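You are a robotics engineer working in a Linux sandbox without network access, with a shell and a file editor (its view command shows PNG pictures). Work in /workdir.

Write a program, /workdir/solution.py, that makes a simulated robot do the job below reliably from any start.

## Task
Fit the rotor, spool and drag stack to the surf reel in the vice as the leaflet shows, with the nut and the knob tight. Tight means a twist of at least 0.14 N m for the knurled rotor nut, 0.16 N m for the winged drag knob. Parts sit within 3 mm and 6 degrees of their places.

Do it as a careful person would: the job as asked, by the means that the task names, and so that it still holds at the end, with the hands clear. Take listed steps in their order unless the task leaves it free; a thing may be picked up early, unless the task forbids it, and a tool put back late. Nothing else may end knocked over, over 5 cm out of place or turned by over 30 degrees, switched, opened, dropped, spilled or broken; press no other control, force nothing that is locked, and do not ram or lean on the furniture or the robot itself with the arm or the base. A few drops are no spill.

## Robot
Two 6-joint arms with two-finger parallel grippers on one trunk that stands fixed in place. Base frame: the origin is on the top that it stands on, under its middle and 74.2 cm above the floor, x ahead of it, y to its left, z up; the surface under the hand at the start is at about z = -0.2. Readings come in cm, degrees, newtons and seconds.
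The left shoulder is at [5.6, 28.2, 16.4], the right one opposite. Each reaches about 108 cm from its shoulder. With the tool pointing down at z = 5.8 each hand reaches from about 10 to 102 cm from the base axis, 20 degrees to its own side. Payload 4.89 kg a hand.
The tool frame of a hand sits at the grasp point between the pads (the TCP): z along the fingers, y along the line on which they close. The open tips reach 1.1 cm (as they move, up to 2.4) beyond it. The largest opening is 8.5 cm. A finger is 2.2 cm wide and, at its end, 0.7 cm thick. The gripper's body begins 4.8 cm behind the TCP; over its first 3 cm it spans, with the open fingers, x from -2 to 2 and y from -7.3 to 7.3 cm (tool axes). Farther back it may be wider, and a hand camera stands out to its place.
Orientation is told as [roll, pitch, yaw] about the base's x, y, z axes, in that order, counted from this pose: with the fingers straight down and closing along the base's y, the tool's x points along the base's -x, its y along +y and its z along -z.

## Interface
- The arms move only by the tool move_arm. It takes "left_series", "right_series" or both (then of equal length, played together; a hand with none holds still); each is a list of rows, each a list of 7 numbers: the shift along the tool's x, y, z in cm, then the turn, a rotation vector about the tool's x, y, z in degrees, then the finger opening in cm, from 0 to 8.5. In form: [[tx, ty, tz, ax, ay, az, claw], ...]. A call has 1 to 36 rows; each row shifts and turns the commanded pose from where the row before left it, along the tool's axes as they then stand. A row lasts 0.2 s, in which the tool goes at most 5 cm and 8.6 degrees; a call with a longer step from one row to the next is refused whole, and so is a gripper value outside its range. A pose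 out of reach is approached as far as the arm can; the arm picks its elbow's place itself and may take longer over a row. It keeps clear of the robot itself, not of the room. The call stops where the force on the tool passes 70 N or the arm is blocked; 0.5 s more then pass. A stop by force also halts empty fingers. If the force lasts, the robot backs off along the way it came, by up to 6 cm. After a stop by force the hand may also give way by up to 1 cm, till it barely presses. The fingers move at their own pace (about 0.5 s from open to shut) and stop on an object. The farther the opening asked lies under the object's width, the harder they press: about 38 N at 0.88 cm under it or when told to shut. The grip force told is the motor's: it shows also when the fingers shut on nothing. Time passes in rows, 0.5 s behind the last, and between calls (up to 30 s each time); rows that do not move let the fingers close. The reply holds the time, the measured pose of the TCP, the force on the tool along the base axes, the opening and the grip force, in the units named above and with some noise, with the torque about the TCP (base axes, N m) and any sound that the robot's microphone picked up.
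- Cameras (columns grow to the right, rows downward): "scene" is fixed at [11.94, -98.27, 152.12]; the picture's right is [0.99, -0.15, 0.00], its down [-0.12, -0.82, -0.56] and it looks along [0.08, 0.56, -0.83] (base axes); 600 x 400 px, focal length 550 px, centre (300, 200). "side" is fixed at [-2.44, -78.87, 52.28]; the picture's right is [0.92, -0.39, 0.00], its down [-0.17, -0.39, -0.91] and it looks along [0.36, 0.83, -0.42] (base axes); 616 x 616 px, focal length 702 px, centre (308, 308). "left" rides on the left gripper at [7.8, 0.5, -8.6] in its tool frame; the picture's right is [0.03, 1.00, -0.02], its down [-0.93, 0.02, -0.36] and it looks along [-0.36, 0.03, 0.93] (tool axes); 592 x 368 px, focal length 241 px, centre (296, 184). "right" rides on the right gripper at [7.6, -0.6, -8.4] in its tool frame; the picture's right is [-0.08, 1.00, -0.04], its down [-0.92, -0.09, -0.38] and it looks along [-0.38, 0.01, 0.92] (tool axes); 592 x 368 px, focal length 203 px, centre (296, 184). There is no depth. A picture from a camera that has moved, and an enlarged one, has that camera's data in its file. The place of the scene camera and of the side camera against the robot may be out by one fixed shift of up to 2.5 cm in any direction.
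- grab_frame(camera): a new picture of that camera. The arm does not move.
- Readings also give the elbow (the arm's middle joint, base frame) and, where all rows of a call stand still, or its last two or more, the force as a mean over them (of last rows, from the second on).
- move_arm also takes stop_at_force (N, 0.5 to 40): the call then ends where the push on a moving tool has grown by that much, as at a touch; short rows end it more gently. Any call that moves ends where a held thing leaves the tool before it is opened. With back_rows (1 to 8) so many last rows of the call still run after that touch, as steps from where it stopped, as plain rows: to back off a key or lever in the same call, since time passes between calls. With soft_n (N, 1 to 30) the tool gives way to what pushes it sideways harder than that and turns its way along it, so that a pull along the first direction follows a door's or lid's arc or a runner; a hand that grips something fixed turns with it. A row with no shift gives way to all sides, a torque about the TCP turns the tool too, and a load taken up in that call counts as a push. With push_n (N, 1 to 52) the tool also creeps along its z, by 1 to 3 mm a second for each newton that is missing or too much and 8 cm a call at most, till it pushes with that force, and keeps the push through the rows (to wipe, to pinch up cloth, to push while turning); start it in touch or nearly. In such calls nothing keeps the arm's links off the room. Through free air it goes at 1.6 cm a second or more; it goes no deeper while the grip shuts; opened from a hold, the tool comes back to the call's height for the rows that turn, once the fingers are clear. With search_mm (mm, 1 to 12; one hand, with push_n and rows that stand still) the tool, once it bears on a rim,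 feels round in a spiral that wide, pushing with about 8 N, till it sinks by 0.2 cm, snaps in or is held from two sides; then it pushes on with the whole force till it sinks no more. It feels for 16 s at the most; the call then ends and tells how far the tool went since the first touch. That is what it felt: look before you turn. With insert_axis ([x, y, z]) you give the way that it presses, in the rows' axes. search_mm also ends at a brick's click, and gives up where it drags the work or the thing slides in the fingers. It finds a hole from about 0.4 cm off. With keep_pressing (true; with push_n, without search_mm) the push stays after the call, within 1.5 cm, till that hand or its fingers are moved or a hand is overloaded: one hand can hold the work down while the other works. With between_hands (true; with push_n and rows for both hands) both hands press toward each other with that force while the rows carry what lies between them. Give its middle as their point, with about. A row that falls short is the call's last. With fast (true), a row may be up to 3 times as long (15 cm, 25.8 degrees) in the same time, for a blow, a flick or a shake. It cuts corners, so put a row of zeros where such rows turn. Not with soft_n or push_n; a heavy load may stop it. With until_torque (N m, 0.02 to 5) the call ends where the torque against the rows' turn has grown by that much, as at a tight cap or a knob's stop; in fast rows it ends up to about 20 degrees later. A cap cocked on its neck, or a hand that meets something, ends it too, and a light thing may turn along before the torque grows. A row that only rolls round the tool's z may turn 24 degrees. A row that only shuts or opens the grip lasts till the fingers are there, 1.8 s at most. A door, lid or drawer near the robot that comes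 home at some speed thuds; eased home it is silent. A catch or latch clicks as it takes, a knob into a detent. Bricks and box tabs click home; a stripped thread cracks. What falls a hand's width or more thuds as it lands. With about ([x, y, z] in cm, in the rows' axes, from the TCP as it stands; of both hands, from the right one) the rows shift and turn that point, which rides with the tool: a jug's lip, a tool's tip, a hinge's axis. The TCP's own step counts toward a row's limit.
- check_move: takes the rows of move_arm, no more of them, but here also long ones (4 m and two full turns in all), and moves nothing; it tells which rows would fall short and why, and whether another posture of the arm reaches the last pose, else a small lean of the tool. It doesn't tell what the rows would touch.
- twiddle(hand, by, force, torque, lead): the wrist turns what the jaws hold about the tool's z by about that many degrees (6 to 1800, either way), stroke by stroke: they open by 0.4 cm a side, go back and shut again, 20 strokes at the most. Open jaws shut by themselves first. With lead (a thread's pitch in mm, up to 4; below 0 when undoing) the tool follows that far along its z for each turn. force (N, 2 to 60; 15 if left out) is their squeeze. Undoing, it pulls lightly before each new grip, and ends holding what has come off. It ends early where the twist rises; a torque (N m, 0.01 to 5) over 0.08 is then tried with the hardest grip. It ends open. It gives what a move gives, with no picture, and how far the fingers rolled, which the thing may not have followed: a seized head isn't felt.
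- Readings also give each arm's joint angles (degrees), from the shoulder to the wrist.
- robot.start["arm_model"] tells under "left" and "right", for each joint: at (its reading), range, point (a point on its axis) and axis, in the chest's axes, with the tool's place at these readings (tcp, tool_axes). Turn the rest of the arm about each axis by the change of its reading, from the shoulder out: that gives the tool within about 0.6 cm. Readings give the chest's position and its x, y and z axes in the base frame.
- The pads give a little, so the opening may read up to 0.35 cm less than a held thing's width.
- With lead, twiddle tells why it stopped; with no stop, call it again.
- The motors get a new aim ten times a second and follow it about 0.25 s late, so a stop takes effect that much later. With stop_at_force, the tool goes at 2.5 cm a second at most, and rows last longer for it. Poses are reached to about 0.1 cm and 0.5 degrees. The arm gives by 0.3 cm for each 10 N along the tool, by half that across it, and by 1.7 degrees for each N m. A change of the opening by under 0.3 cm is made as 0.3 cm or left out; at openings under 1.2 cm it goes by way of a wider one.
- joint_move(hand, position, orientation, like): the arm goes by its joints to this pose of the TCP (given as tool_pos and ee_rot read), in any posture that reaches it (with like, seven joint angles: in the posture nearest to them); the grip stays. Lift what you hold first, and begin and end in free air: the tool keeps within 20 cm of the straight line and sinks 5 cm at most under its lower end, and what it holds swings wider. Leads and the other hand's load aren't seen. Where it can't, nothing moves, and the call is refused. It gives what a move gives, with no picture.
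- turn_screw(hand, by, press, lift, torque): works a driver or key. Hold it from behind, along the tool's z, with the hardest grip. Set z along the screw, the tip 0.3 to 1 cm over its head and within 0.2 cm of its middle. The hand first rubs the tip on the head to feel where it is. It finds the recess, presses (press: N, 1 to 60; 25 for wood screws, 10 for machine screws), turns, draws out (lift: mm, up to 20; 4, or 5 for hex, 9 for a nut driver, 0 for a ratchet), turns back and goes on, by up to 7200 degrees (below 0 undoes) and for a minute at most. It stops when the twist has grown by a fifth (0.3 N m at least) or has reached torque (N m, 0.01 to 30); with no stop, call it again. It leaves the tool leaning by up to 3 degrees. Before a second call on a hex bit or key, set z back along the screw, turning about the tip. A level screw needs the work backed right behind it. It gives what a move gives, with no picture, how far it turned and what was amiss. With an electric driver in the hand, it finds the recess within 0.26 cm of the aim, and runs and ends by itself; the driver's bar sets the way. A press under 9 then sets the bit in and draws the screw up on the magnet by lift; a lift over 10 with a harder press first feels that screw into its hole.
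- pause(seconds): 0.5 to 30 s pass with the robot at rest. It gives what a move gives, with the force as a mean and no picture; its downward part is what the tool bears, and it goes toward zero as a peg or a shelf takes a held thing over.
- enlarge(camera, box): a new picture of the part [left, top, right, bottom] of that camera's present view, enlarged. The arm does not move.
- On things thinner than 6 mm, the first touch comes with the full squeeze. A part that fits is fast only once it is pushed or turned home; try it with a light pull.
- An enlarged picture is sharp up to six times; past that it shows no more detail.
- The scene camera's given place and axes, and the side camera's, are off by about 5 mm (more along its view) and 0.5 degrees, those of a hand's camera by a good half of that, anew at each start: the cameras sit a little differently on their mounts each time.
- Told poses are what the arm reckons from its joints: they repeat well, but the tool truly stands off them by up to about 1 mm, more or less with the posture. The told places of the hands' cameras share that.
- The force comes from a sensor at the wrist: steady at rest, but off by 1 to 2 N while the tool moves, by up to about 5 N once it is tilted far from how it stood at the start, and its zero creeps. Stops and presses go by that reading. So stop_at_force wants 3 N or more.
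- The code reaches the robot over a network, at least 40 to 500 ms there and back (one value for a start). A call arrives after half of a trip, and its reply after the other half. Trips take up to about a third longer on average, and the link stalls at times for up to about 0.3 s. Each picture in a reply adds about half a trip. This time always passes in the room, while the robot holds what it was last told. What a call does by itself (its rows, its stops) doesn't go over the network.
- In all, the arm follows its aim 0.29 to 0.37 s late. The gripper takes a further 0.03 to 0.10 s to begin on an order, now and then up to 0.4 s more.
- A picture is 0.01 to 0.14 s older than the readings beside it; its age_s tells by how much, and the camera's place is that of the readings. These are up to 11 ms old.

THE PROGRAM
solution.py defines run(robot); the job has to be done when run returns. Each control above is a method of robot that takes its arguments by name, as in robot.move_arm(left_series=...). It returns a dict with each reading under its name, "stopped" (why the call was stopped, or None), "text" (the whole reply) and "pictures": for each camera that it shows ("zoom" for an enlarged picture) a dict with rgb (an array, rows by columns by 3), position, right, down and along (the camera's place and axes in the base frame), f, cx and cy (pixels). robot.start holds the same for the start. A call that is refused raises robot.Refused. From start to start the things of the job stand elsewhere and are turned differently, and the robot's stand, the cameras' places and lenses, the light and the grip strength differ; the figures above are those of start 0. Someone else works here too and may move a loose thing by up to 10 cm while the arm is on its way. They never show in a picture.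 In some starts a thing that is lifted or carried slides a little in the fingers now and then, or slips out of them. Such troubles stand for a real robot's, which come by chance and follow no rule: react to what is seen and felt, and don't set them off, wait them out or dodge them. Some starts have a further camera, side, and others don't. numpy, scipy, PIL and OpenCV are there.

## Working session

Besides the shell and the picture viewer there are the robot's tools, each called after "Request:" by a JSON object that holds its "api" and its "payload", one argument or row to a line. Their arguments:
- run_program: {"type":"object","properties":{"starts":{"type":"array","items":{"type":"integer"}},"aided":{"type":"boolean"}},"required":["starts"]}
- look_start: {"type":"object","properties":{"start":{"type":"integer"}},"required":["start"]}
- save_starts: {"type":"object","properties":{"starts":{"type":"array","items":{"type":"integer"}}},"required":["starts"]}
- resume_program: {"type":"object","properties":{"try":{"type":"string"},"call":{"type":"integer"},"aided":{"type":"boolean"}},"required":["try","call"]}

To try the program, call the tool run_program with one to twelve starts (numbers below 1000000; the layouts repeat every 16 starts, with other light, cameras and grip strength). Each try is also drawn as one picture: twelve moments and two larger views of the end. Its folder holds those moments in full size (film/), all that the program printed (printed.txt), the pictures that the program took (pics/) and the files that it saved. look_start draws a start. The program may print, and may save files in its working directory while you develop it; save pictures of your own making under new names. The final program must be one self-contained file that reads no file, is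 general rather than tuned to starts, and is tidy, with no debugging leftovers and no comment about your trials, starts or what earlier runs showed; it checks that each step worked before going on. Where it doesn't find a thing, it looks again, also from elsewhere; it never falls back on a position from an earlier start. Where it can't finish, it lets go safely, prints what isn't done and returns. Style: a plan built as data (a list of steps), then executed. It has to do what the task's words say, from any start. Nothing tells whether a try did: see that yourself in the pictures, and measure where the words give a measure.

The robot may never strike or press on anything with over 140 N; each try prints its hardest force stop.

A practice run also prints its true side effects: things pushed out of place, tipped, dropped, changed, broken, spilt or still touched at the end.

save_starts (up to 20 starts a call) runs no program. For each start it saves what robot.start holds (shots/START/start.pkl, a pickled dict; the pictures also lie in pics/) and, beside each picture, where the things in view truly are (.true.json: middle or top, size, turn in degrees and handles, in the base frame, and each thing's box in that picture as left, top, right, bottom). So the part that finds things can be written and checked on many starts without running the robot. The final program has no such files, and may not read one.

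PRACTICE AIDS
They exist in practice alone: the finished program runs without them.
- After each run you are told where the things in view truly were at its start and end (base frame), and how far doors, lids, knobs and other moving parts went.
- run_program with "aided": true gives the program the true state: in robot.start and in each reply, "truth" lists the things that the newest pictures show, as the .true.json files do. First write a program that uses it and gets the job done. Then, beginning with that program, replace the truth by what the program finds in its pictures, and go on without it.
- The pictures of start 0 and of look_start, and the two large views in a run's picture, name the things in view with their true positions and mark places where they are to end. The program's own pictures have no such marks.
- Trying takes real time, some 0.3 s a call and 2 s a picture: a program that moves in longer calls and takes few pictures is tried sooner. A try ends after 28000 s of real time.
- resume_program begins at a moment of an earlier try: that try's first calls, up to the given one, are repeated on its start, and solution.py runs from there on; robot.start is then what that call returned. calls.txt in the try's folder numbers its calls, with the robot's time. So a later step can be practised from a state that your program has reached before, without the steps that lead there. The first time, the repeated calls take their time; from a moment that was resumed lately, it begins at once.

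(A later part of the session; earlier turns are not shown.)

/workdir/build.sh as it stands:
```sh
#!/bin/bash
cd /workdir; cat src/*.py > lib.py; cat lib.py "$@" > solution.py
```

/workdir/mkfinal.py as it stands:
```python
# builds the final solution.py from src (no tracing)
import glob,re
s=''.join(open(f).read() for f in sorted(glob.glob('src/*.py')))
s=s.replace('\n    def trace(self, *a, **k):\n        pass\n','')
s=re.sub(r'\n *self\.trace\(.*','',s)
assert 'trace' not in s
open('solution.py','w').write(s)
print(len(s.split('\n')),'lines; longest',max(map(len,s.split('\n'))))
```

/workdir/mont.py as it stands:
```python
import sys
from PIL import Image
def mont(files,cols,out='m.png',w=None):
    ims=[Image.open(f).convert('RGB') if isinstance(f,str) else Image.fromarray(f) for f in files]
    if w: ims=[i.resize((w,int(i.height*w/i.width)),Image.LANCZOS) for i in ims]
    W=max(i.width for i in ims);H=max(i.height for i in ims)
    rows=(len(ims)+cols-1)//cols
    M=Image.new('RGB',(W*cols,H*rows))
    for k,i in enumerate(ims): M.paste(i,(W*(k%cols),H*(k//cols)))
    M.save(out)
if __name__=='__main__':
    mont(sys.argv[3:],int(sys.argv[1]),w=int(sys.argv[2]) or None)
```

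Request:
{"api": "run_program", "payload": {
  "starts": [6000,6001,6002,6003,6004,6006,6007,6008,6026,6013,6014,6015],
  "aided": true
}}

```text
start 6000: the program ran to its end; ended at 25 s after 16 calls; force stops 0; side effects: none; picture: runs/066_start6000/film.png
truly, at the start (base frame, cm): pinion bearing middle [23.6, -10.8, 0.2], turned -33.0 degrees; roller clutch middle [33.2, -3.6, -0.2], turned -152.0 degrees; clutch hood middle [37.7, -36.6, 0.0], turned -1.0 degrees; surf reel rotor middle [39.2, -17.2, 2.8], turned 160.0 degrees; click wheel middle [43.8, 10.5, -0.6], turned 13.0 degrees; surf reel spool middle [25.3, -20.1, 2.0], turned -43.0 degrees; carbon drag disc middle [29.8, 13.8, 0.7], turned -92.0 degrees; steel drag disc middle [28.2, 20.2, 0.7], turned 109.0 degrees; carbon drag disc middle [35.1, 21.8, 0.7], turned -87.0 degrees; bronze drag disc middle [26.7, 26.8, 0.7], turned 98.0 degrees; carbon drag disc middle [36.6, 15.3, 0.7], turned 118.0 degrees; pressure plate middle [33.6, 28.4, 0.9], turned -63.0 degrees; knurled rotor nut middle [26.6, -4.6, -0.3], turned 18.0 degrees; winged drag knob middle [36.9, 38.9, 0.2], turned -111.0 degrees; leaflet middle [60.1, 1.0, 12.3], turned -81.0 degrees; white parts board middle [28.6, 20.4, 0.0], turned -77.0 degrees
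truly, at the end (base frame, cm): pinion bearing middle [23.6, -10.8, 0.2], turned -33.0 degrees; roller clutch middle [33.2, -3.6, -0.2], turned -152.0 degrees; clutch hood middle [37.7, -36.6, 0.0], turned -1.0 degrees; surf reel rotor middle [39.2, -17.2, 2.8], turned 160.0 degrees; click wheel middle [43.8, 10.5, -0.6], turned 13.0 degrees; surf reel spool middle [25.3, -20.1, 2.0], turned -43.0 degrees; carbon drag disc middle [29.8, 13.8, 0.7], turned -92.0 degrees; steel drag disc middle [28.2, 20.2, 0.7], turned 109.0 degrees; carbon drag disc middle [35.1, 21.8, 0.7], turned -87.0 degrees; bronze drag disc middle [26.7, 26.8, 0.7], turned 98.0 degrees; carbon drag disc middle [36.6, 15.3, 0.7], turned 118.0 degrees; pressure plate middle [33.6, 28.4, 0.9], turned -63.0 degrees; knurled rotor nut middle [26.6, -4.6, -0.3], turned 18.0 degrees; winged drag knob middle [36.9, 38.9, 0.2], turned -111.0 degrees; leaflet middle [60.1, 1.0, 12.3], turned -81.0 degrees; white parts board middle [31.6, -20.3, -0.2], turned -85.0 degrees

start 6001: the program ran to its end; ended at 26 s after 16 calls; force stops 0; side effects: none; picture: runs/066_start6001/film.png
truly, at the start (base frame, cm): pinion bearing middle [28.6, -11.8, 0.6], turned 169.0 degrees; roller clutch middle [23.0, -36.3, 0.1], turned 136.0 degrees; clutch hood middle [35.4, -7.0, 0.8], turned -9.0 degrees; surf reel rotor middle [23.7, 3.4, 2.3], turned -34.0 degrees; click wheel middle [13.4, -7.9, -0.2], turned 175.0 degrees; surf reel spool middle [46.2, -25.3, 2.3], turned -121.0 degrees; carbon drag disc middle [36.6, 16.6, 1.0], turned 124.0 degrees; steel drag disc middle [41.3, 25.1, 1.0], turned 79.0 degrees; carbon drag disc middle [43.3, 18.6, 1.0], turned -77.0 degrees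; bronze drag disc middle [34.7, 23.1, 1.0], turned 114.0 degrees; carbon drag disc middle [32.7, 29.5, 1.0], turned -50.0 degrees; pressure plate middle [39.4, 31.5, 1.3], turned 94.0 degrees; knurled rotor nut middle [49.5, -6.9, 0.1], turned -120.0 degrees; winged drag knob middle [6.5, 21.1, 0.5], turned 138.0 degrees; leaflet middle [62.0, -0.8, 12.6], turned -84.0 degrees; white parts board middle [36.1, -19.2, 0.2], turned -75.0 degrees
truly, at the end (base frame, cm): pinion bearing middle [28.6, -11.8, 0.6], turned 169.0 degrees; roller clutch middle [23.0, -36.3, 0.1], turned 136.0 degrees; clutch hood middle [35.4, -7.0, 0.8], turned -9.0 degrees; surf reel rotor middle [23.7, 3.4, 2.3], turned -34.0 degrees; click wheel middle [13.4, -7.9, -0.2], turned 175.0 degrees; surf reel spool middle [46.2, -25.3, 2.3], turned -121.0 degrees; carbon drag disc middle [36.6, 16.6, 1.0], turned 124.0 degrees; steel drag disc middle [41.3, 25.1, 1.0], turned 79.0 degrees; carbon drag disc middle [43.3, 18.6, 1.0], turned -77.0 degrees; bronze drag disc middle [34.7, 23.1, 1.0], turned 114.0 degrees; carbon drag disc middle [32.7, 29.5, 1.0], turned -50.0 degrees; pressure plate middle [39.4, 31.5, 1.3], turned 94.0 degrees; knurled rotor nut middle [49.5, -6.9, 0.1], turned -120.0 degrees; winged drag knob middle [6.5, 21.1, 0.5], turned 138.0 degrees; leaflet middle [62.0, -0.8, 12.6], turned -84.0 degrees; white parts board middle [36.1, -19.2, 0.2], turned -75.0 degrees

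start 6002: the program ran to its end; ended at 28 s after 16 calls; force stops 0; side effects: none; picture: runs/066_start6002/film.png
truly, at the start (base frame, cm): pinion bearing middle [25.8, -5.8, 0.6], turned 103.0 degrees; roller clutch middle [24.9, 9.6, 0.2], turned 35.0 degrees; clutch hood middle [29.1, -25.6, 1.1], turned 103.0 degrees; surf reel rotor middle [40.7, -8.0, 3.1], turned -22.0 degrees; click wheel middle [21.7, 4.0, -0.2], turned 96.0 degrees; surf reel spool middle [7.9, -24.7, 1.6], turned -102.0 degrees; carbon drag disc middle [32.7, 16.5, 1.1], turned 96.0 degrees; steel drag disc middle [39.4, 23.4, 1.1], turned 93.0 degrees; carbon drag disc middle [32.4, 23.2, 1.1], turned -100.0 degrees; bronze drag disc middle [32.1, 29.9, 1.1], turned -94.0 degrees; carbon drag disc middle [39.7, 16.7, 1.1], turned 88.0 degrees; pressure plate middle [39.2, 30.1, 1.3], turned 109.0 degrees; knurled rotor nut middle [13.1, -7.1, 0.1], turned 125.0 degrees; winged drag knob middle [31.7, 44.0, 0.6], turned 141.0 degrees; leaflet middle [57.2, 9.9, 12.7], turned -90.0 degrees; white parts board middle [32.5, -16.5, 0.2], turned -96.0 degrees
truly, at the end (base frame, cm): pinion bearing middle [25.8, -5.8, 0.6], turned 103.0 degrees; roller clutch middle [24.9, 9.6, 0.2], turned 35.0 degrees; clutch hood middle [29.1, -25.6, 1.1], turned 103.0 degrees; surf reel rotor middle [40.7, -8.0, 3.1], turned -22.0 degrees; click wheel middle [21.7, 4.0, -0.2], turned 96.0 degrees; surf reel spool middle [7.9, -24.7, 1.6], turned -102.0 degrees; carbon drag disc middle [32.7, 16.5, 1.1], turned 96.0 degrees; steel drag disc middle [39.4, 23.4, 1.1], turned 93.0 degrees; carbon drag disc middle [32.4, 23.2, 1.1], turned -100.0 degrees; bronze drag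 disc middle [32.1, 29.9, 1.1], turned -94.0 degrees; carbon drag disc middle [39.7, 16.7, 1.1], turned 88.0 degrees; pressure plate middle [39.2, 30.1, 1.3], turned 109.0 degrees; knurled rotor nut middle [13.1, -7.1, 0.1], turned 125.0 degrees; winged drag knob middle [31.7, 44.0, 0.6], turned 141.0 degrees; leaflet middle [57.2, 9.9, 12.7], turned -90.0 degrees; white parts board middle [32.8, 23.2, 0.4], turned -88.0 degrees

start 6003: the program ran to its end; ended at 28 s after 16 calls; force stops 0; side effects: none; picture: runs/066_start6003/film.png
truly, at the start (base frame, cm): pinion bearing middle [25.9, -11.1, 1.4], turned -91.0 degrees; roller clutch middle [40.3, -39.0, 0.6], turned -4.0 degrees; clutch hood middle [30.5, -35.4, 0.7], turned -11.0 degrees; surf reel rotor middle [15.0, -20.9, 2.7], turned 0.0 degrees; click wheel middle [47.9, 35.0, 0.2], turned 94.0 degrees; surf reel spool middle [18.8, -1.8, 2.0], turned 171.0 degrees; carbon drag disc middle [32.1, 14.3, 1.5], turned -72.0 degrees; steel drag disc middle [31.6, 20.8, 1.5], turned 86.0 degrees; carbon drag disc middle [38.5, 21.5, 1.5], turned -97.0 degrees; bronze drag disc middle [31.0, 27.6, 1.5], turned 82.0 degrees; carbon drag disc middle [39.2, 14.8, 1.5], turned 99.0 degrees; pressure plate middle [38.0, 28.2, 1.7], turned 86.0 degrees; knurled rotor nut middle [15.9, 5.3, 0.5], turned -37.0 degrees; winged drag knob middle [57.3, 24.6, 0.9], turned -77.0 degrees; leaflet middle [60.6, -8.5, 13.0], turned -80.0 degrees; white parts board middle [33.1, -19.0, 0.6], turned -91.0 degrees
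truly, at the end (base frame, cm): pinion bearing middle [25.9, -11.1, 1.4], turned -91.0 degrees; roller clutch middle [40.3, -39.0, 0.6], turned -4.0 degrees; clutch hood middle [30.5, -35.4, 0.7], turned -11.0 degrees; surf reel rotor middle [15.0, -20.9, 2.7], turned 0.0 degrees; click wheel middle [47.9, 35.0, 0.2], turned 94.0 degrees; surf reel spool middle [18.8, -1.8, 2.0], turned 171.0 degrees; carbon drag disc middle [32.1, 14.3, 1.5], turned -72.0 degrees; steel drag disc middle [31.6, 20.8, 1.5], turned 86.0 degrees; carbon drag disc middle [38.5, 21.5, 1.5], turned -97.0 degrees; bronze drag disc middle [31.0, 27.6, 1.5], turned 82.0 degrees; carbon drag disc middle [39.2, 14.8, 1.5], turned 99.0 degrees; pressure plate middle [38.0, 28.2, 1.7], turned 86.0 degrees; knurled rotor nut middle [15.9, 5.3, 0.5], turned -37.0 degrees; winged drag knob middle [57.3, 24.6, 0.9], turned -77.0 degrees; leaflet middle [60.6, -8.5, 13.0], turned -80.0 degrees; white parts board middle [33.1, -19.0, 0.6], turned -91.0 degrees

start 6004: the program ran to its end; ended at 26 s after 16 calls; force stops 0; side effects: none; picture: runs/066_start6004/film.png
truly, at the start (base frame, cm): pinion bearing middle [25.7, -15.7, 0.4], turned 153.0 degrees; roller clutch middle [15.1, -2.7, 0.0], turned -168.0 degrees; clutch hood middle [47.2, -26.9, 0.2], turned 70.0 degrees; surf reel rotor middle [43.7, -15.7, 2.5], turned -74.0 degrees; click wheel middle [45.3, 0.2, -0.4], turned 178.0 degrees; surf reel spool middle [30.3, -33.8, 2.2], turned 97.0 degrees; carbon drag disc middle [24.0, 14.6, 0.9], turned 74.0 degrees; steel drag disc middle [24.4, 27.9, 0.9], turned 81.0 degrees; carbon drag disc middle [31.2, 21.1, 0.9], turned -91.0 degrees; bronze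 drag disc middle [24.2, 21.3, 0.9], turned -93.0 degrees; carbon drag disc middle [31.0, 14.3, 0.9], turned 85.0 degrees; pressure plate middle [31.4, 27.9, 1.1], turned -82.0 degrees; knurled rotor nut middle [44.8, 5.8, -0.1], turned -128.0 degrees; winged drag knob middle [21.9, 0.7, 0.4], turned 31.0 degrees; leaflet middle [59.6, 2.8, 12.5], turned -92.0 degrees
truly, at the end (base frame, cm): pinion bearing middle [25.7, -15.7, 0.4], turned 153.0 degrees; roller clutch middle [15.1, -2.7, 0.0], turned -168.0 degrees; clutch hood middle [47.2, -26.9, 0.2], turned 70.0 degrees; surf reel rotor middle [43.7, -15.7, 2.5], turned -74.0 degrees; click wheel middle [45.3, 0.2, -0.4], turned 178.0 degrees; surf reel spool middle [30.3, -33.8, 2.2], turned 97.0 degrees; carbon drag disc middle [24.0, 14.6, 0.9], turned 74.0 degrees; steel drag disc middle [24.4, 27.9, 0.9], turned 81.0 degrees; carbon drag disc middle [31.2, 21.1, 0.9], turned -91.0 degrees; bronze drag disc middle [24.2, 21.3, 0.9], turned -93.0 degrees; carbon drag disc middle [31.0, 14.3, 0.9], turned 85.0 degrees; pressure plate middle [31.4, 27.9, 1.1], turned -82.0 degrees; knurled rotor nut middle [44.8, 5.8, -0.1], turned -128.0 degrees; winged drag knob middle [21.9, 0.7, 0.4], turned 31.0 degrees; leaflet middle [59.6, 2.8, 12.5], turned -92.0 degrees; white parts board middle [30.7, -25.5, 0.0], turned -96.0 degrees

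start 6006: the program ran to its end; ended at 28 s after 16 calls; force stops 0; side effects: none; picture: runs/066_start6006/film.png
truly, at the start (base frame, cm): pinion bearing middle [26.6, -20.2, 0.8], turned -73.0 degrees; roller clutch middle [15.0, -27.5, 0.0], turned 71.0 degrees; clutch hood middle [24.3, -2.1, 0.1], turned -133.0 degrees; surf reel rotor middle [39.8, -13.4, 2.9], turned 110.0 degrees; click wheel middle [35.4, 8.0, -0.4], turned 60.0 degrees; surf reel spool middle [48.1, -23.3, 1.8], turned 41.0 degrees; carbon drag disc middle [24.3, 13.2, 0.9], turned -103.0 degrees; steel drag disc middle [30.6, 20.6, 0.9], turned -66.0 degrees; carbon drag disc middle [23.6, 20.0, 0.9], turned -83.0 degrees; bronze drag disc middle [31.2, 14.0, 0.9], turned -87.0 degrees; carbon drag disc middle [23.0, 26.6, 0.9], turned -73.0 degrees; pressure plate middle [30.0, 27.3, 1.1], turned 112.0 degrees; knurled rotor nut middle [25.1, 33.0, -0.1], turned 167.0 degrees; winged drag knob middle [8.9, 20.3, 0.3], turned -143.0 degrees; leaflet middle [57.3, 7.2, 12.4], turned -83.0 degrees
truly, at the end (base frame, cm): pinion bearing middle [26.6, -20.2, 0.8], turned -73.0 degrees; roller clutch middle [15.0, -27.5, 0.0], turned 71.0 degrees; clutch hood middle [24.3, -2.1, 0.1], turned -133.0 degrees; surf reel rotor middle [39.8, -13.4, 2.9], turned 110.0 degrees; click wheel middle [35.4, 8.0, -0.4], turned 60.0 degrees; surf reel spool middle [48.1, -23.3, 1.8], turned 41.0 degrees; carbon drag disc middle [24.3, 13.2, 0.9], turned -103.0 degrees; steel drag disc middle [30.6, 20.6, 0.9], turned -66.0 degrees; carbon drag disc middle [23.6, 20.0, 0.9], turned -83.0 degrees; bronze drag disc middle [31.2, 14.0, 0.9], turned -87.0 degrees;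 carbon drag disc middle [23.0, 26.6, 0.9], turned -73.0 degrees; pressure plate middle [30.0, 27.3, 1.1], turned 112.0 degrees; knurled rotor nut middle [25.1, 33.0, -0.1], turned 167.0 degrees; winged drag knob middle [8.9, 20.3, 0.3], turned -143.0 degrees; leaflet middle [57.3, 7.2, 12.4], turned -83.0 degrees; white parts board middle [35.9, -25.6, 0.0], turned -73.0 degrees

start 6007: the program ran to its end; ended at 29 s after 16 calls; force stops 0; side effects: none; picture: runs/066_start6007/film.png
truly, at the start (base frame, cm): pinion bearing middle [17.1, -9.9, 1.2], turned -104.0 degrees; roller clutch middle [22.8, -27.7, 1.2], turned 163.0 degrees; clutch hood middle [21.9, -23.3, 1.4], turned 68.0 degrees; surf reel rotor middle [34.6, -18.5, 3.1], turned 36.0 degrees; click wheel middle [10.8, 1.8, 0.0], turned 41.0 degrees; surf reel spool middle [22.8, -16.2, 2.6], turned 134.0 degrees; carbon drag disc middle [38.1, 12.9, 1.3], turned 103.0 degrees; steel drag disc middle [29.1, 25.0, 1.3], turned 89.0 degrees; carbon drag disc middle [31.3, 11.7, 1.3], turned 88.0 degrees; bronze drag disc middle [37.0, 19.5, 1.3], turned -54.0 degrees; carbon drag disc middle [30.2, 18.4, 1.3], turned 120.0 degrees; pressure plate middle [36.0, 26.0, 1.5], turned -90.0 degrees; knurled rotor nut middle [23.4, 9.2, 1.1], turned 84.0 degrees; winged drag knob middle [3.1, 10.4, 0.8], turned 166.0 degrees; leaflet middle [55.1, -2.3, 12.9], turned -82.0 degrees; white parts board middle [30.5, 18.4, 0.6], turned -81.0 degrees
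truly, at the end (base frame, cm): pinion bearing middle [17.1, -9.9, 1.2], turned -104.0 degrees; roller clutch middle [22.8, -27.7, 1.2], turned 163.0 degrees; clutch hood middle [21.9, -23.3, 1.4], turned 68.0 degrees; surf reel rotor middle [34.6, -18.5, 3.1], turned 36.0 degrees; click wheel middle [10.8, 1.8, 0.0], turned 41.0 degrees; surf reel spool middle [22.8, -16.2, 2.6], turned 134.0 degrees; carbon drag disc middle [38.1, 12.9, 1.3], turned 103.0 degrees; steel drag disc middle [29.1, 25.0, 1.3], turned 89.0 degrees; carbon drag disc middle [31.3, 11.7, 1.3], turned 88.0 degrees; bronze drag disc middle [37.0, 19.5, 1.3], turned -54.0 degrees; carbon drag disc middle [30.2, 18.4, 1.3], turned 120.0 degrees; pressure plate middle [36.0, 26.0, 1.5], turned -90.0 degrees; knurled rotor nut middle [23.4, 9.2, 1.1], turned 84.0 degrees; winged drag knob middle [3.1, 10.4, 0.8], turned 166.0 degrees; leaflet middle [55.1, -2.3, 12.9], turned -82.0 degrees; white parts board middle [22.5, -19.2, 0.4], turned -103.0 degrees

start 6008: the program ran to its end; ended at 27 s after 16 calls; force stops 0; side effects: none; picture: runs/066_start6008/film.png
truly, at the start (base frame, cm): pinion bearing middle [31.7, 3.4, 1.1], turned 53.0 degrees; roller clutch middle [11.9, 9.1, 0.7], turned 101.0 degrees; clutch hood middle [37.0, 2.6, 1.6], turned -157.0 degrees; surf reel rotor middle [14.8, -9.5, 2.8], turned -152.0 degrees; click wheel middle [33.7, 17.2, 0.8], turned -15.0 degrees; surf reel spool middle [27.3, -17.0, 2.6], turned 14.0 degrees; carbon drag disc middle [28.1, 23.6, 1.6], turned -65.0 degrees; steel drag disc middle [27.4, 30.2, 1.6], turned -62.0 degrees; carbon drag disc middle [35.1, 24.3, 1.6], turned 103.0 degrees; bronze drag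 disc middle [34.5, 30.9, 1.6], turned -81.0 degrees; carbon drag disc middle [26.8, 36.9, 1.6], turned -90.0 degrees; pressure plate middle [33.7, 37.6, 1.8], turned -110.0 degrees; knurled rotor nut middle [22.2, 10.3, 0.6], turned -137.0 degrees; winged drag knob middle [20.3, 50.8, 1.1], turned -124.0 degrees; leaflet middle [58.2, 13.3, 13.2], turned -77.0 degrees; white parts board middle [37.1, -5.9, 0.7], turned -93.0 degrees
truly, at the end (base frame, cm): pinion bearing middle [31.7, 3.4, 1.1], turned 53.0 degrees; roller clutch middle [11.9, 9.1, 0.7], turned 101.0 degrees; clutch hood middle [37.0, 2.6, 1.6], turned -157.0 degrees; surf reel rotor middle [14.8, -9.5, 2.8], turned -152.0 degrees; click wheel middle [33.7, 17.2, 0.8], turned -15.0 degrees; surf reel spool middle [27.3, -17.0, 2.6], turned 14.0 degrees; carbon drag disc middle [28.1, 23.6, 1.6], turned -65.0 degrees; steel drag disc middle [27.4, 30.2, 1.6], turned -62.0 degrees; carbon drag disc middle [35.1, 24.3, 1.6], turned 103.0 degrees; bronze drag disc middle [34.5, 30.9, 1.6], turned -81.0 degrees; carbon drag disc middle [26.8, 36.9, 1.6], turned -90.0 degrees; pressure plate middle [33.7, 37.6, 1.8], turned -110.0 degrees; knurled rotor nut middle [22.2, 10.3, 0.6], turned -137.0 degrees; winged drag knob middle [20.3, 50.8, 1.1], turned -124.0 degrees; leaflet middle [58.2, 13.3, 13.2], turned -77.0 degrees; white parts board middle [37.1, -5.9, 0.7], turned -93.0 degrees

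start 6026: the program ran to its end; ended at 27 s after 16 calls; force stops 0; side effects: none; picture: runs/066_start6026/film.png
truly, at the start (base frame, cm): pinion bearing middle [23.1, -12.7, 0.2], turned 178.0 degrees; roller clutch middle [21.9, 0.6, -0.2], turned 17.0 degrees; clutch hood middle [6.6, -14.6, -0.1], turned -29.0 degrees; surf reel rotor middle [9.6, 13.0, 1.9], turned -131.0 degrees; click wheel middle [35.6, 12.9, -0.6], turned -83.0 degrees; surf reel spool middle [41.8, -20.4, 2.0], turned 96.0 degrees; carbon drag disc middle [26.5, 35.7, 0.7], turned 107.0 degrees; steel drag disc middle [28.5, 22.5, 0.7], turned 80.0 degrees; carbon drag disc middle [35.5, 23.5, 0.7], turned 93.0 degrees; bronze drag disc middle [27.5, 29.1, 0.7], turned -76.0 degrees; carbon drag disc middle [34.5, 30.1, 0.7], turned 121.0 degrees; pressure plate middle [33.5, 36.8, 0.9], turned 89.0 degrees; knurled rotor nut middle [14.9, 1.3, -0.3], turned 109.0 degrees; winged drag knob middle [11.7, 24.0, 0.2], turned -92.0 degrees; leaflet middle [56.9, 9.3, 12.3], turned -85.0 degrees; white parts board middle [32.7, -16.0, -0.2], turned -74.0 degrees
truly, at the end (base frame, cm): pinion bearing middle [23.1, -12.7, 0.2], turned 178.0 degrees; roller clutch middle [21.9, 0.6, -0.2], turned 17.0 degrees; clutch hood middle [6.6, -14.6, -0.1], turned -29.0 degrees; surf reel rotor middle [9.6, 13.0, 1.9], turned -131.0 degrees; click wheel middle [35.6, 12.9, -0.6], turned -83.0 degrees; surf reel spool middle [41.8, -20.4, 2.0], turned 96.0 degrees; carbon drag disc middle [26.5, 35.7, 0.7], turned 107.0 degrees; steel drag disc middle [28.5, 22.5, 0.7], turned 80.0 degrees; carbon drag disc middle [35.5, 23.5, 0.7], turned 93.0 degrees; bronze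 drag disc middle [27.5, 29.1, 0.7], turned -76.0 degrees; carbon drag disc middle [34.5, 30.1, 0.7], turned 121.0 degrees; pressure plate middle [33.5, 36.8, 0.9], turned 89.0 degrees; knurled rotor nut middle [14.9, 1.3, -0.3], turned 109.0 degrees; winged drag knob middle [11.7, 24.0, 0.2], turned -92.0 degrees; leaflet middle [56.9, 9.3, 12.3], turned -85.0 degrees; white parts board middle [32.7, -16.0, -0.2], turned -74.0 degrees

start 6013: the program ran to its end; ended at 33 s after 16 calls; force stops 0; side effects: none; picture: runs/066_start6013/film.png
truly, at the start (base frame, cm): pinion bearing middle [28.7, 20.1, 1.5], turned -95.0 degrees; roller clutch middle [50.5, 25.5, 1.2], turned 70.0 degrees; clutch hood middle [34.0, 2.8, 1.6], turned 13.0 degrees; surf reel rotor middle [48.4, 12.1, 3.1], turned -113.0 degrees; click wheel middle [38.1, 42.1, 0.3], turned -158.0 degrees; surf reel spool middle [10.2, 14.9, 2.1], turned 53.0 degrees; carbon drag disc middle [45.3, 49.2, 1.6], turned 98.0 degrees; steel drag disc middle [37.8, 62.3, 1.6], turned -74.0 degrees; carbon drag disc middle [38.1, 55.7, 1.6], turned -100.0 degrees; bronze drag disc middle [38.2, 48.9, 1.6], turned -78.0 degrees; carbon drag disc middle [45.1, 55.9, 1.6], turned 81.0 degrees; pressure plate middle [44.8, 62.6, 1.8], turned -79.0 degrees; knurled rotor nut middle [54.4, 47.1, 0.6], turned -82.0 degrees; winged drag knob middle [52.5, 39.3, 1.0], turned -125.0 degrees; white parts board middle [35.3, 11.6, 0.7], turned -95.0 degrees; leaflet middle [66.6, 30.2, 13.2], turned -97.0 degrees
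truly, at the end (base frame, cm): pinion bearing middle [28.7, 20.1, 1.5], turned -95.0 degrees; roller clutch middle [50.5, 25.5, 1.2], turned 70.0 degrees; clutch hood middle [34.0, 2.8, 1.6], turned 13.0 degrees; surf reel rotor middle [48.4, 12.1, 3.1], turned -113.0 degrees; click wheel middle [38.1, 42.1, 0.3], turned -158.0 degrees; surf reel spool middle [10.2, 14.9, 2.1], turned 53.0 degrees; carbon drag disc middle [45.3, 49.2, 1.6], turned 98.0 degrees; steel drag disc middle [37.8, 62.3, 1.6], turned -74.0 degrees; carbon drag disc middle [38.1, 55.7, 1.6], turned -100.0 degrees; bronze drag disc middle [38.2, 48.9, 1.6], turned -78.0 degrees; carbon drag disc middle [45.1, 55.9, 1.6], turned 81.0 degrees; pressure plate middle [44.8, 62.6, 1.8], turned -79.0 degrees; knurled rotor nut middle [54.4, 47.1, 0.6], turned -82.0 degrees; winged drag knob middle [52.5, 39.3, 1.0], turned -125.0 degrees; leaflet middle [66.6, 30.2, 13.2], turned -97.0 degrees; white parts board middle [35.3, 11.6, 0.7], turned -95.0 degrees

start 6014: the program ran to its end; ended at 25 s after 16 calls; force stops 0; side effects: none; picture: runs/066_start6014/film.png
truly, at the start (base frame, cm): pinion bearing middle [20.5, -10.2, 0.3], turned 25.0 degrees; roller clutch middle [12.9, -8.7, -0.1], turned 22.0 degrees; clutch hood middle [41.5, -14.5, 0.0], turned 12.0 degrees; surf reel rotor middle [2.9, -19.7, 2.0], turned -83.0 degrees; click wheel middle [29.1, 25.1, 0.3], turned 25.0 degrees; surf reel spool middle [40.3, -25.0, 1.8], turned 132.0 degrees; carbon drag disc middle [36.1, 14.8, 0.7], turned -71.0 degrees; steel drag disc middle [42.3, 22.2, 0.7], turned -74.0 degrees; carbon drag disc middle [35.4, 21.5, 0.7], turned -81.0 degrees; bronze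 drag disc middle [43.0, 15.5, 0.7], turned -93.0 degrees; carbon drag disc middle [34.7, 28.2, 0.7], turned 99.0 degrees; pressure plate middle [41.8, 28.8, 1.0], turned -70.0 degrees; knurled rotor nut middle [16.4, 4.7, -0.2], turned 176.0 degrees; winged drag knob middle [23.6, 2.2, 0.2], turned 171.0 degrees; leaflet middle [57.4, 1.7, 12.3], turned -93.0 degrees; white parts board middle [28.4, -19.3, -0.1], turned -84.0 degrees
truly, at the end (base frame, cm): pinion bearing middle [20.5, -10.2, 0.3], turned 25.0 degrees; roller clutch middle [12.9, -8.7, -0.1], turned 22.0 degrees; clutch hood middle [41.5, -14.5, 0.0], turned 12.0 degrees; surf reel rotor middle [2.9, -19.7, 2.0], turned -83.0 degrees; click wheel middle [29.1, 25.1, 0.3], turned 25.0 degrees; surf reel spool middle [40.3, -25.0, 1.8], turned 132.0 degrees; carbon drag disc middle [36.1, 14.8, 0.7], turned -71.0 degrees; steel drag disc middle [42.3, 22.2, 0.7], turned -74.0 degrees; carbon drag disc middle [35.4, 21.5, 0.7], turned -81.0 degrees; bronze drag disc middle [43.0, 15.5, 0.7], turned -93.0 degrees; carbon drag disc middle [34.7, 28.2, 0.7], turned 99.0 degrees; pressure plate middle [41.8, 28.8, 1.0], turned -70.0 degrees; knurled rotor nut middle [16.4, 4.7, -0.2], turned 176.0 degrees; winged drag knob middle [23.6, 2.2, 0.2], turned 171.0 degrees; leaflet middle [57.4, 1.7, 12.3], turned -93.0 degrees; white parts board middle [28.4, -19.3, -0.1], turned -84.0 degrees

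start 6015: the program ran to its end; ended at 30 s after 16 calls; force stops 0; side effects: none; picture: runs/066_start6015/film.png
truly, at the start (base frame, cm): pinion bearing middle [22.2, -7.1, 0.6], turned 62.0 degrees; roller clutch middle [43.8, -16.2, 0.1], turned -116.0 degrees; clutch hood middle [33.7, -26.0, 1.1], turned 34.0 degrees; surf reel rotor middle [25.5, -24.2, 3.1], turned 54.0 degrees; click wheel middle [18.0, -2.3, -0.2], turned 104.0 degrees; surf reel spool middle [10.3, -24.8, 1.5], turned 62.0 degrees; carbon drag disc middle [39.8, 13.5, 1.0], turned -86.0 degrees; steel drag disc middle [31.0, 17.7, 1.0], turned -78.0 degrees; carbon drag disc middle [37.6, 19.9, 1.0], turned -45.0 degrees; carbon drag disc middle [29.0, 24.1, 1.0], turned 127.0 degrees; pressure plate middle [35.6, 26.2, 1.3], turned -84.0 degrees; knurled rotor nut middle [44.0, -9.8, 0.1], turned -39.0 degrees; winged drag knob middle [3.1, 22.8, 0.5], turned 123.0 degrees; leaflet middle [57.8, -5.8, 12.6], turned -94.0 degrees; white parts board middle [29.6, -17.4, 0.2], turned -91.0 degrees; white parts board middle [31.4, 17.8, 0.3], turned -72.0 degrees
truly, at the end (base frame, cm): pinion bearing middle [22.2, -7.1, 0.6], turned 62.0 degrees; roller clutch middle [43.8, -16.2, 0.1], turned -116.0 degrees; clutch hood middle [33.7, -26.0, 1.1], turned 34.0 degrees; surf reel rotor middle [25.5, -24.2, 3.1], turned 54.0 degrees; click wheel middle [18.0, -2.3, -0.2], turned 104.0 degrees; surf reel spool middle [10.3, -24.8, 1.5], turned 62.0 degrees; carbon drag disc middle [39.8, 13.5, 1.0], turned -86.0 degrees; steel drag disc middle [31.0, 17.7, 1.0], turned -78.0 degrees; carbon drag disc middle [37.6, 19.9, 1.0], turned -45.0 degrees;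 bronze drag disc middle [33.1, 11.4, 1.0], turned 131.0 degrees; carbon drag disc middle [29.0, 24.1, 1.0], turned 127.0 degrees; pressure plate middle [35.6, 26.2, 1.3], turned -84.0 degrees; knurled rotor nut middle [44.0, -9.8, 0.1], turned -39.0 degrees; winged drag knob middle [3.1, 22.8, 0.5], turned 123.0 degrees; leaflet middle [57.8, -5.8, 12.6], turned -94.0 degrees; white parts board middle [29.6, -17.4, 0.2], turned -91.0 degrees
```

```bash
cd /workdir && ./build.sh; python mkfinal.py; python mont.py 3 592 runs/066_*/leaflet.png; ls runs/066_*/leaflet.png | wc -l
```

```text
2216 lines; longest 128
12
```

View /workdir/m.png

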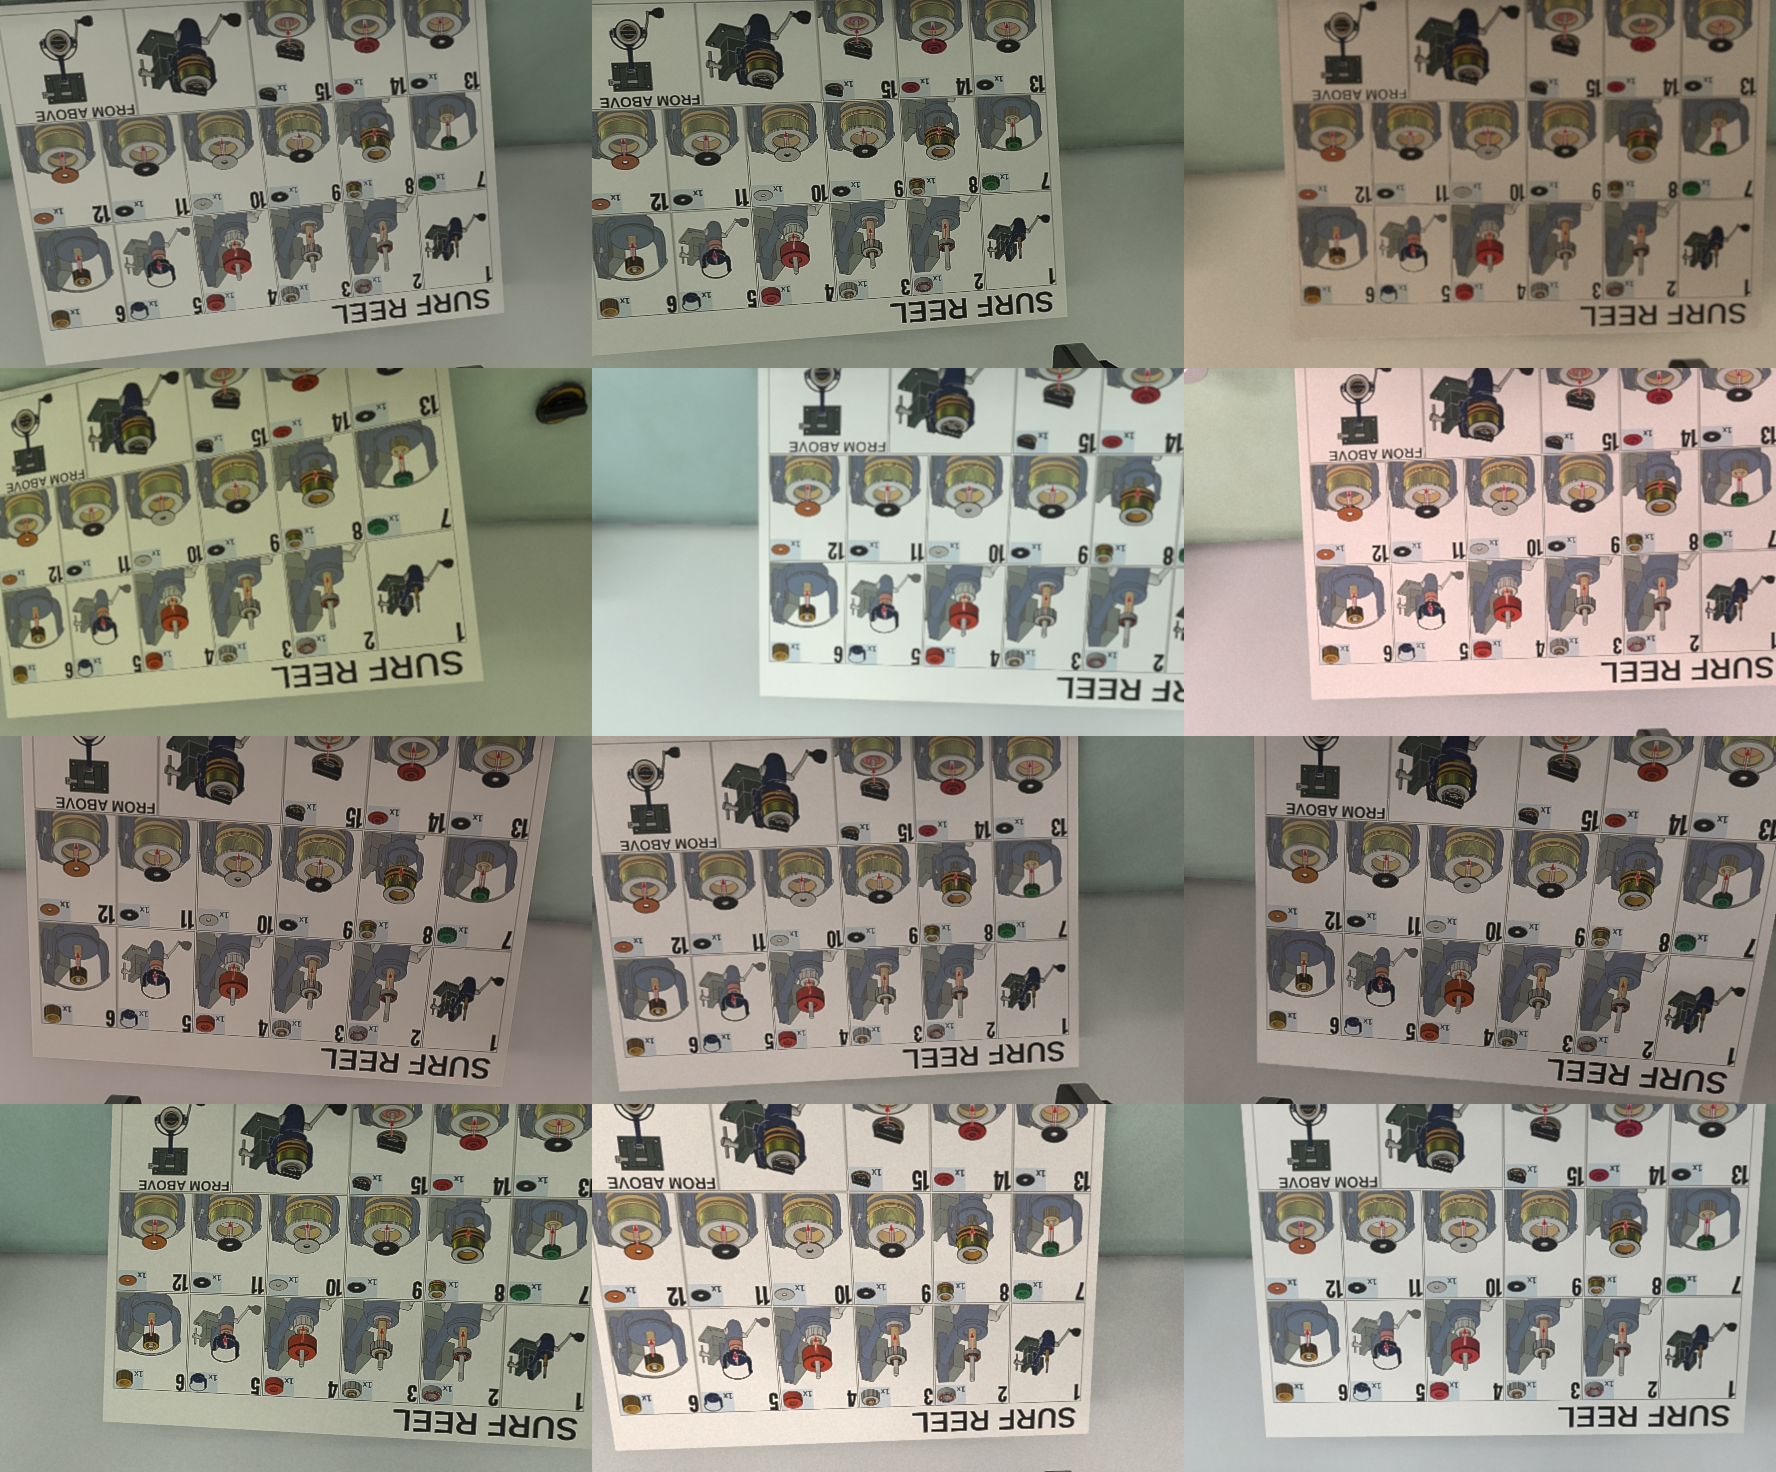

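```bash
cd /workdir && cmp solution.py old/final_066.py && echo same
```

```text
same
```

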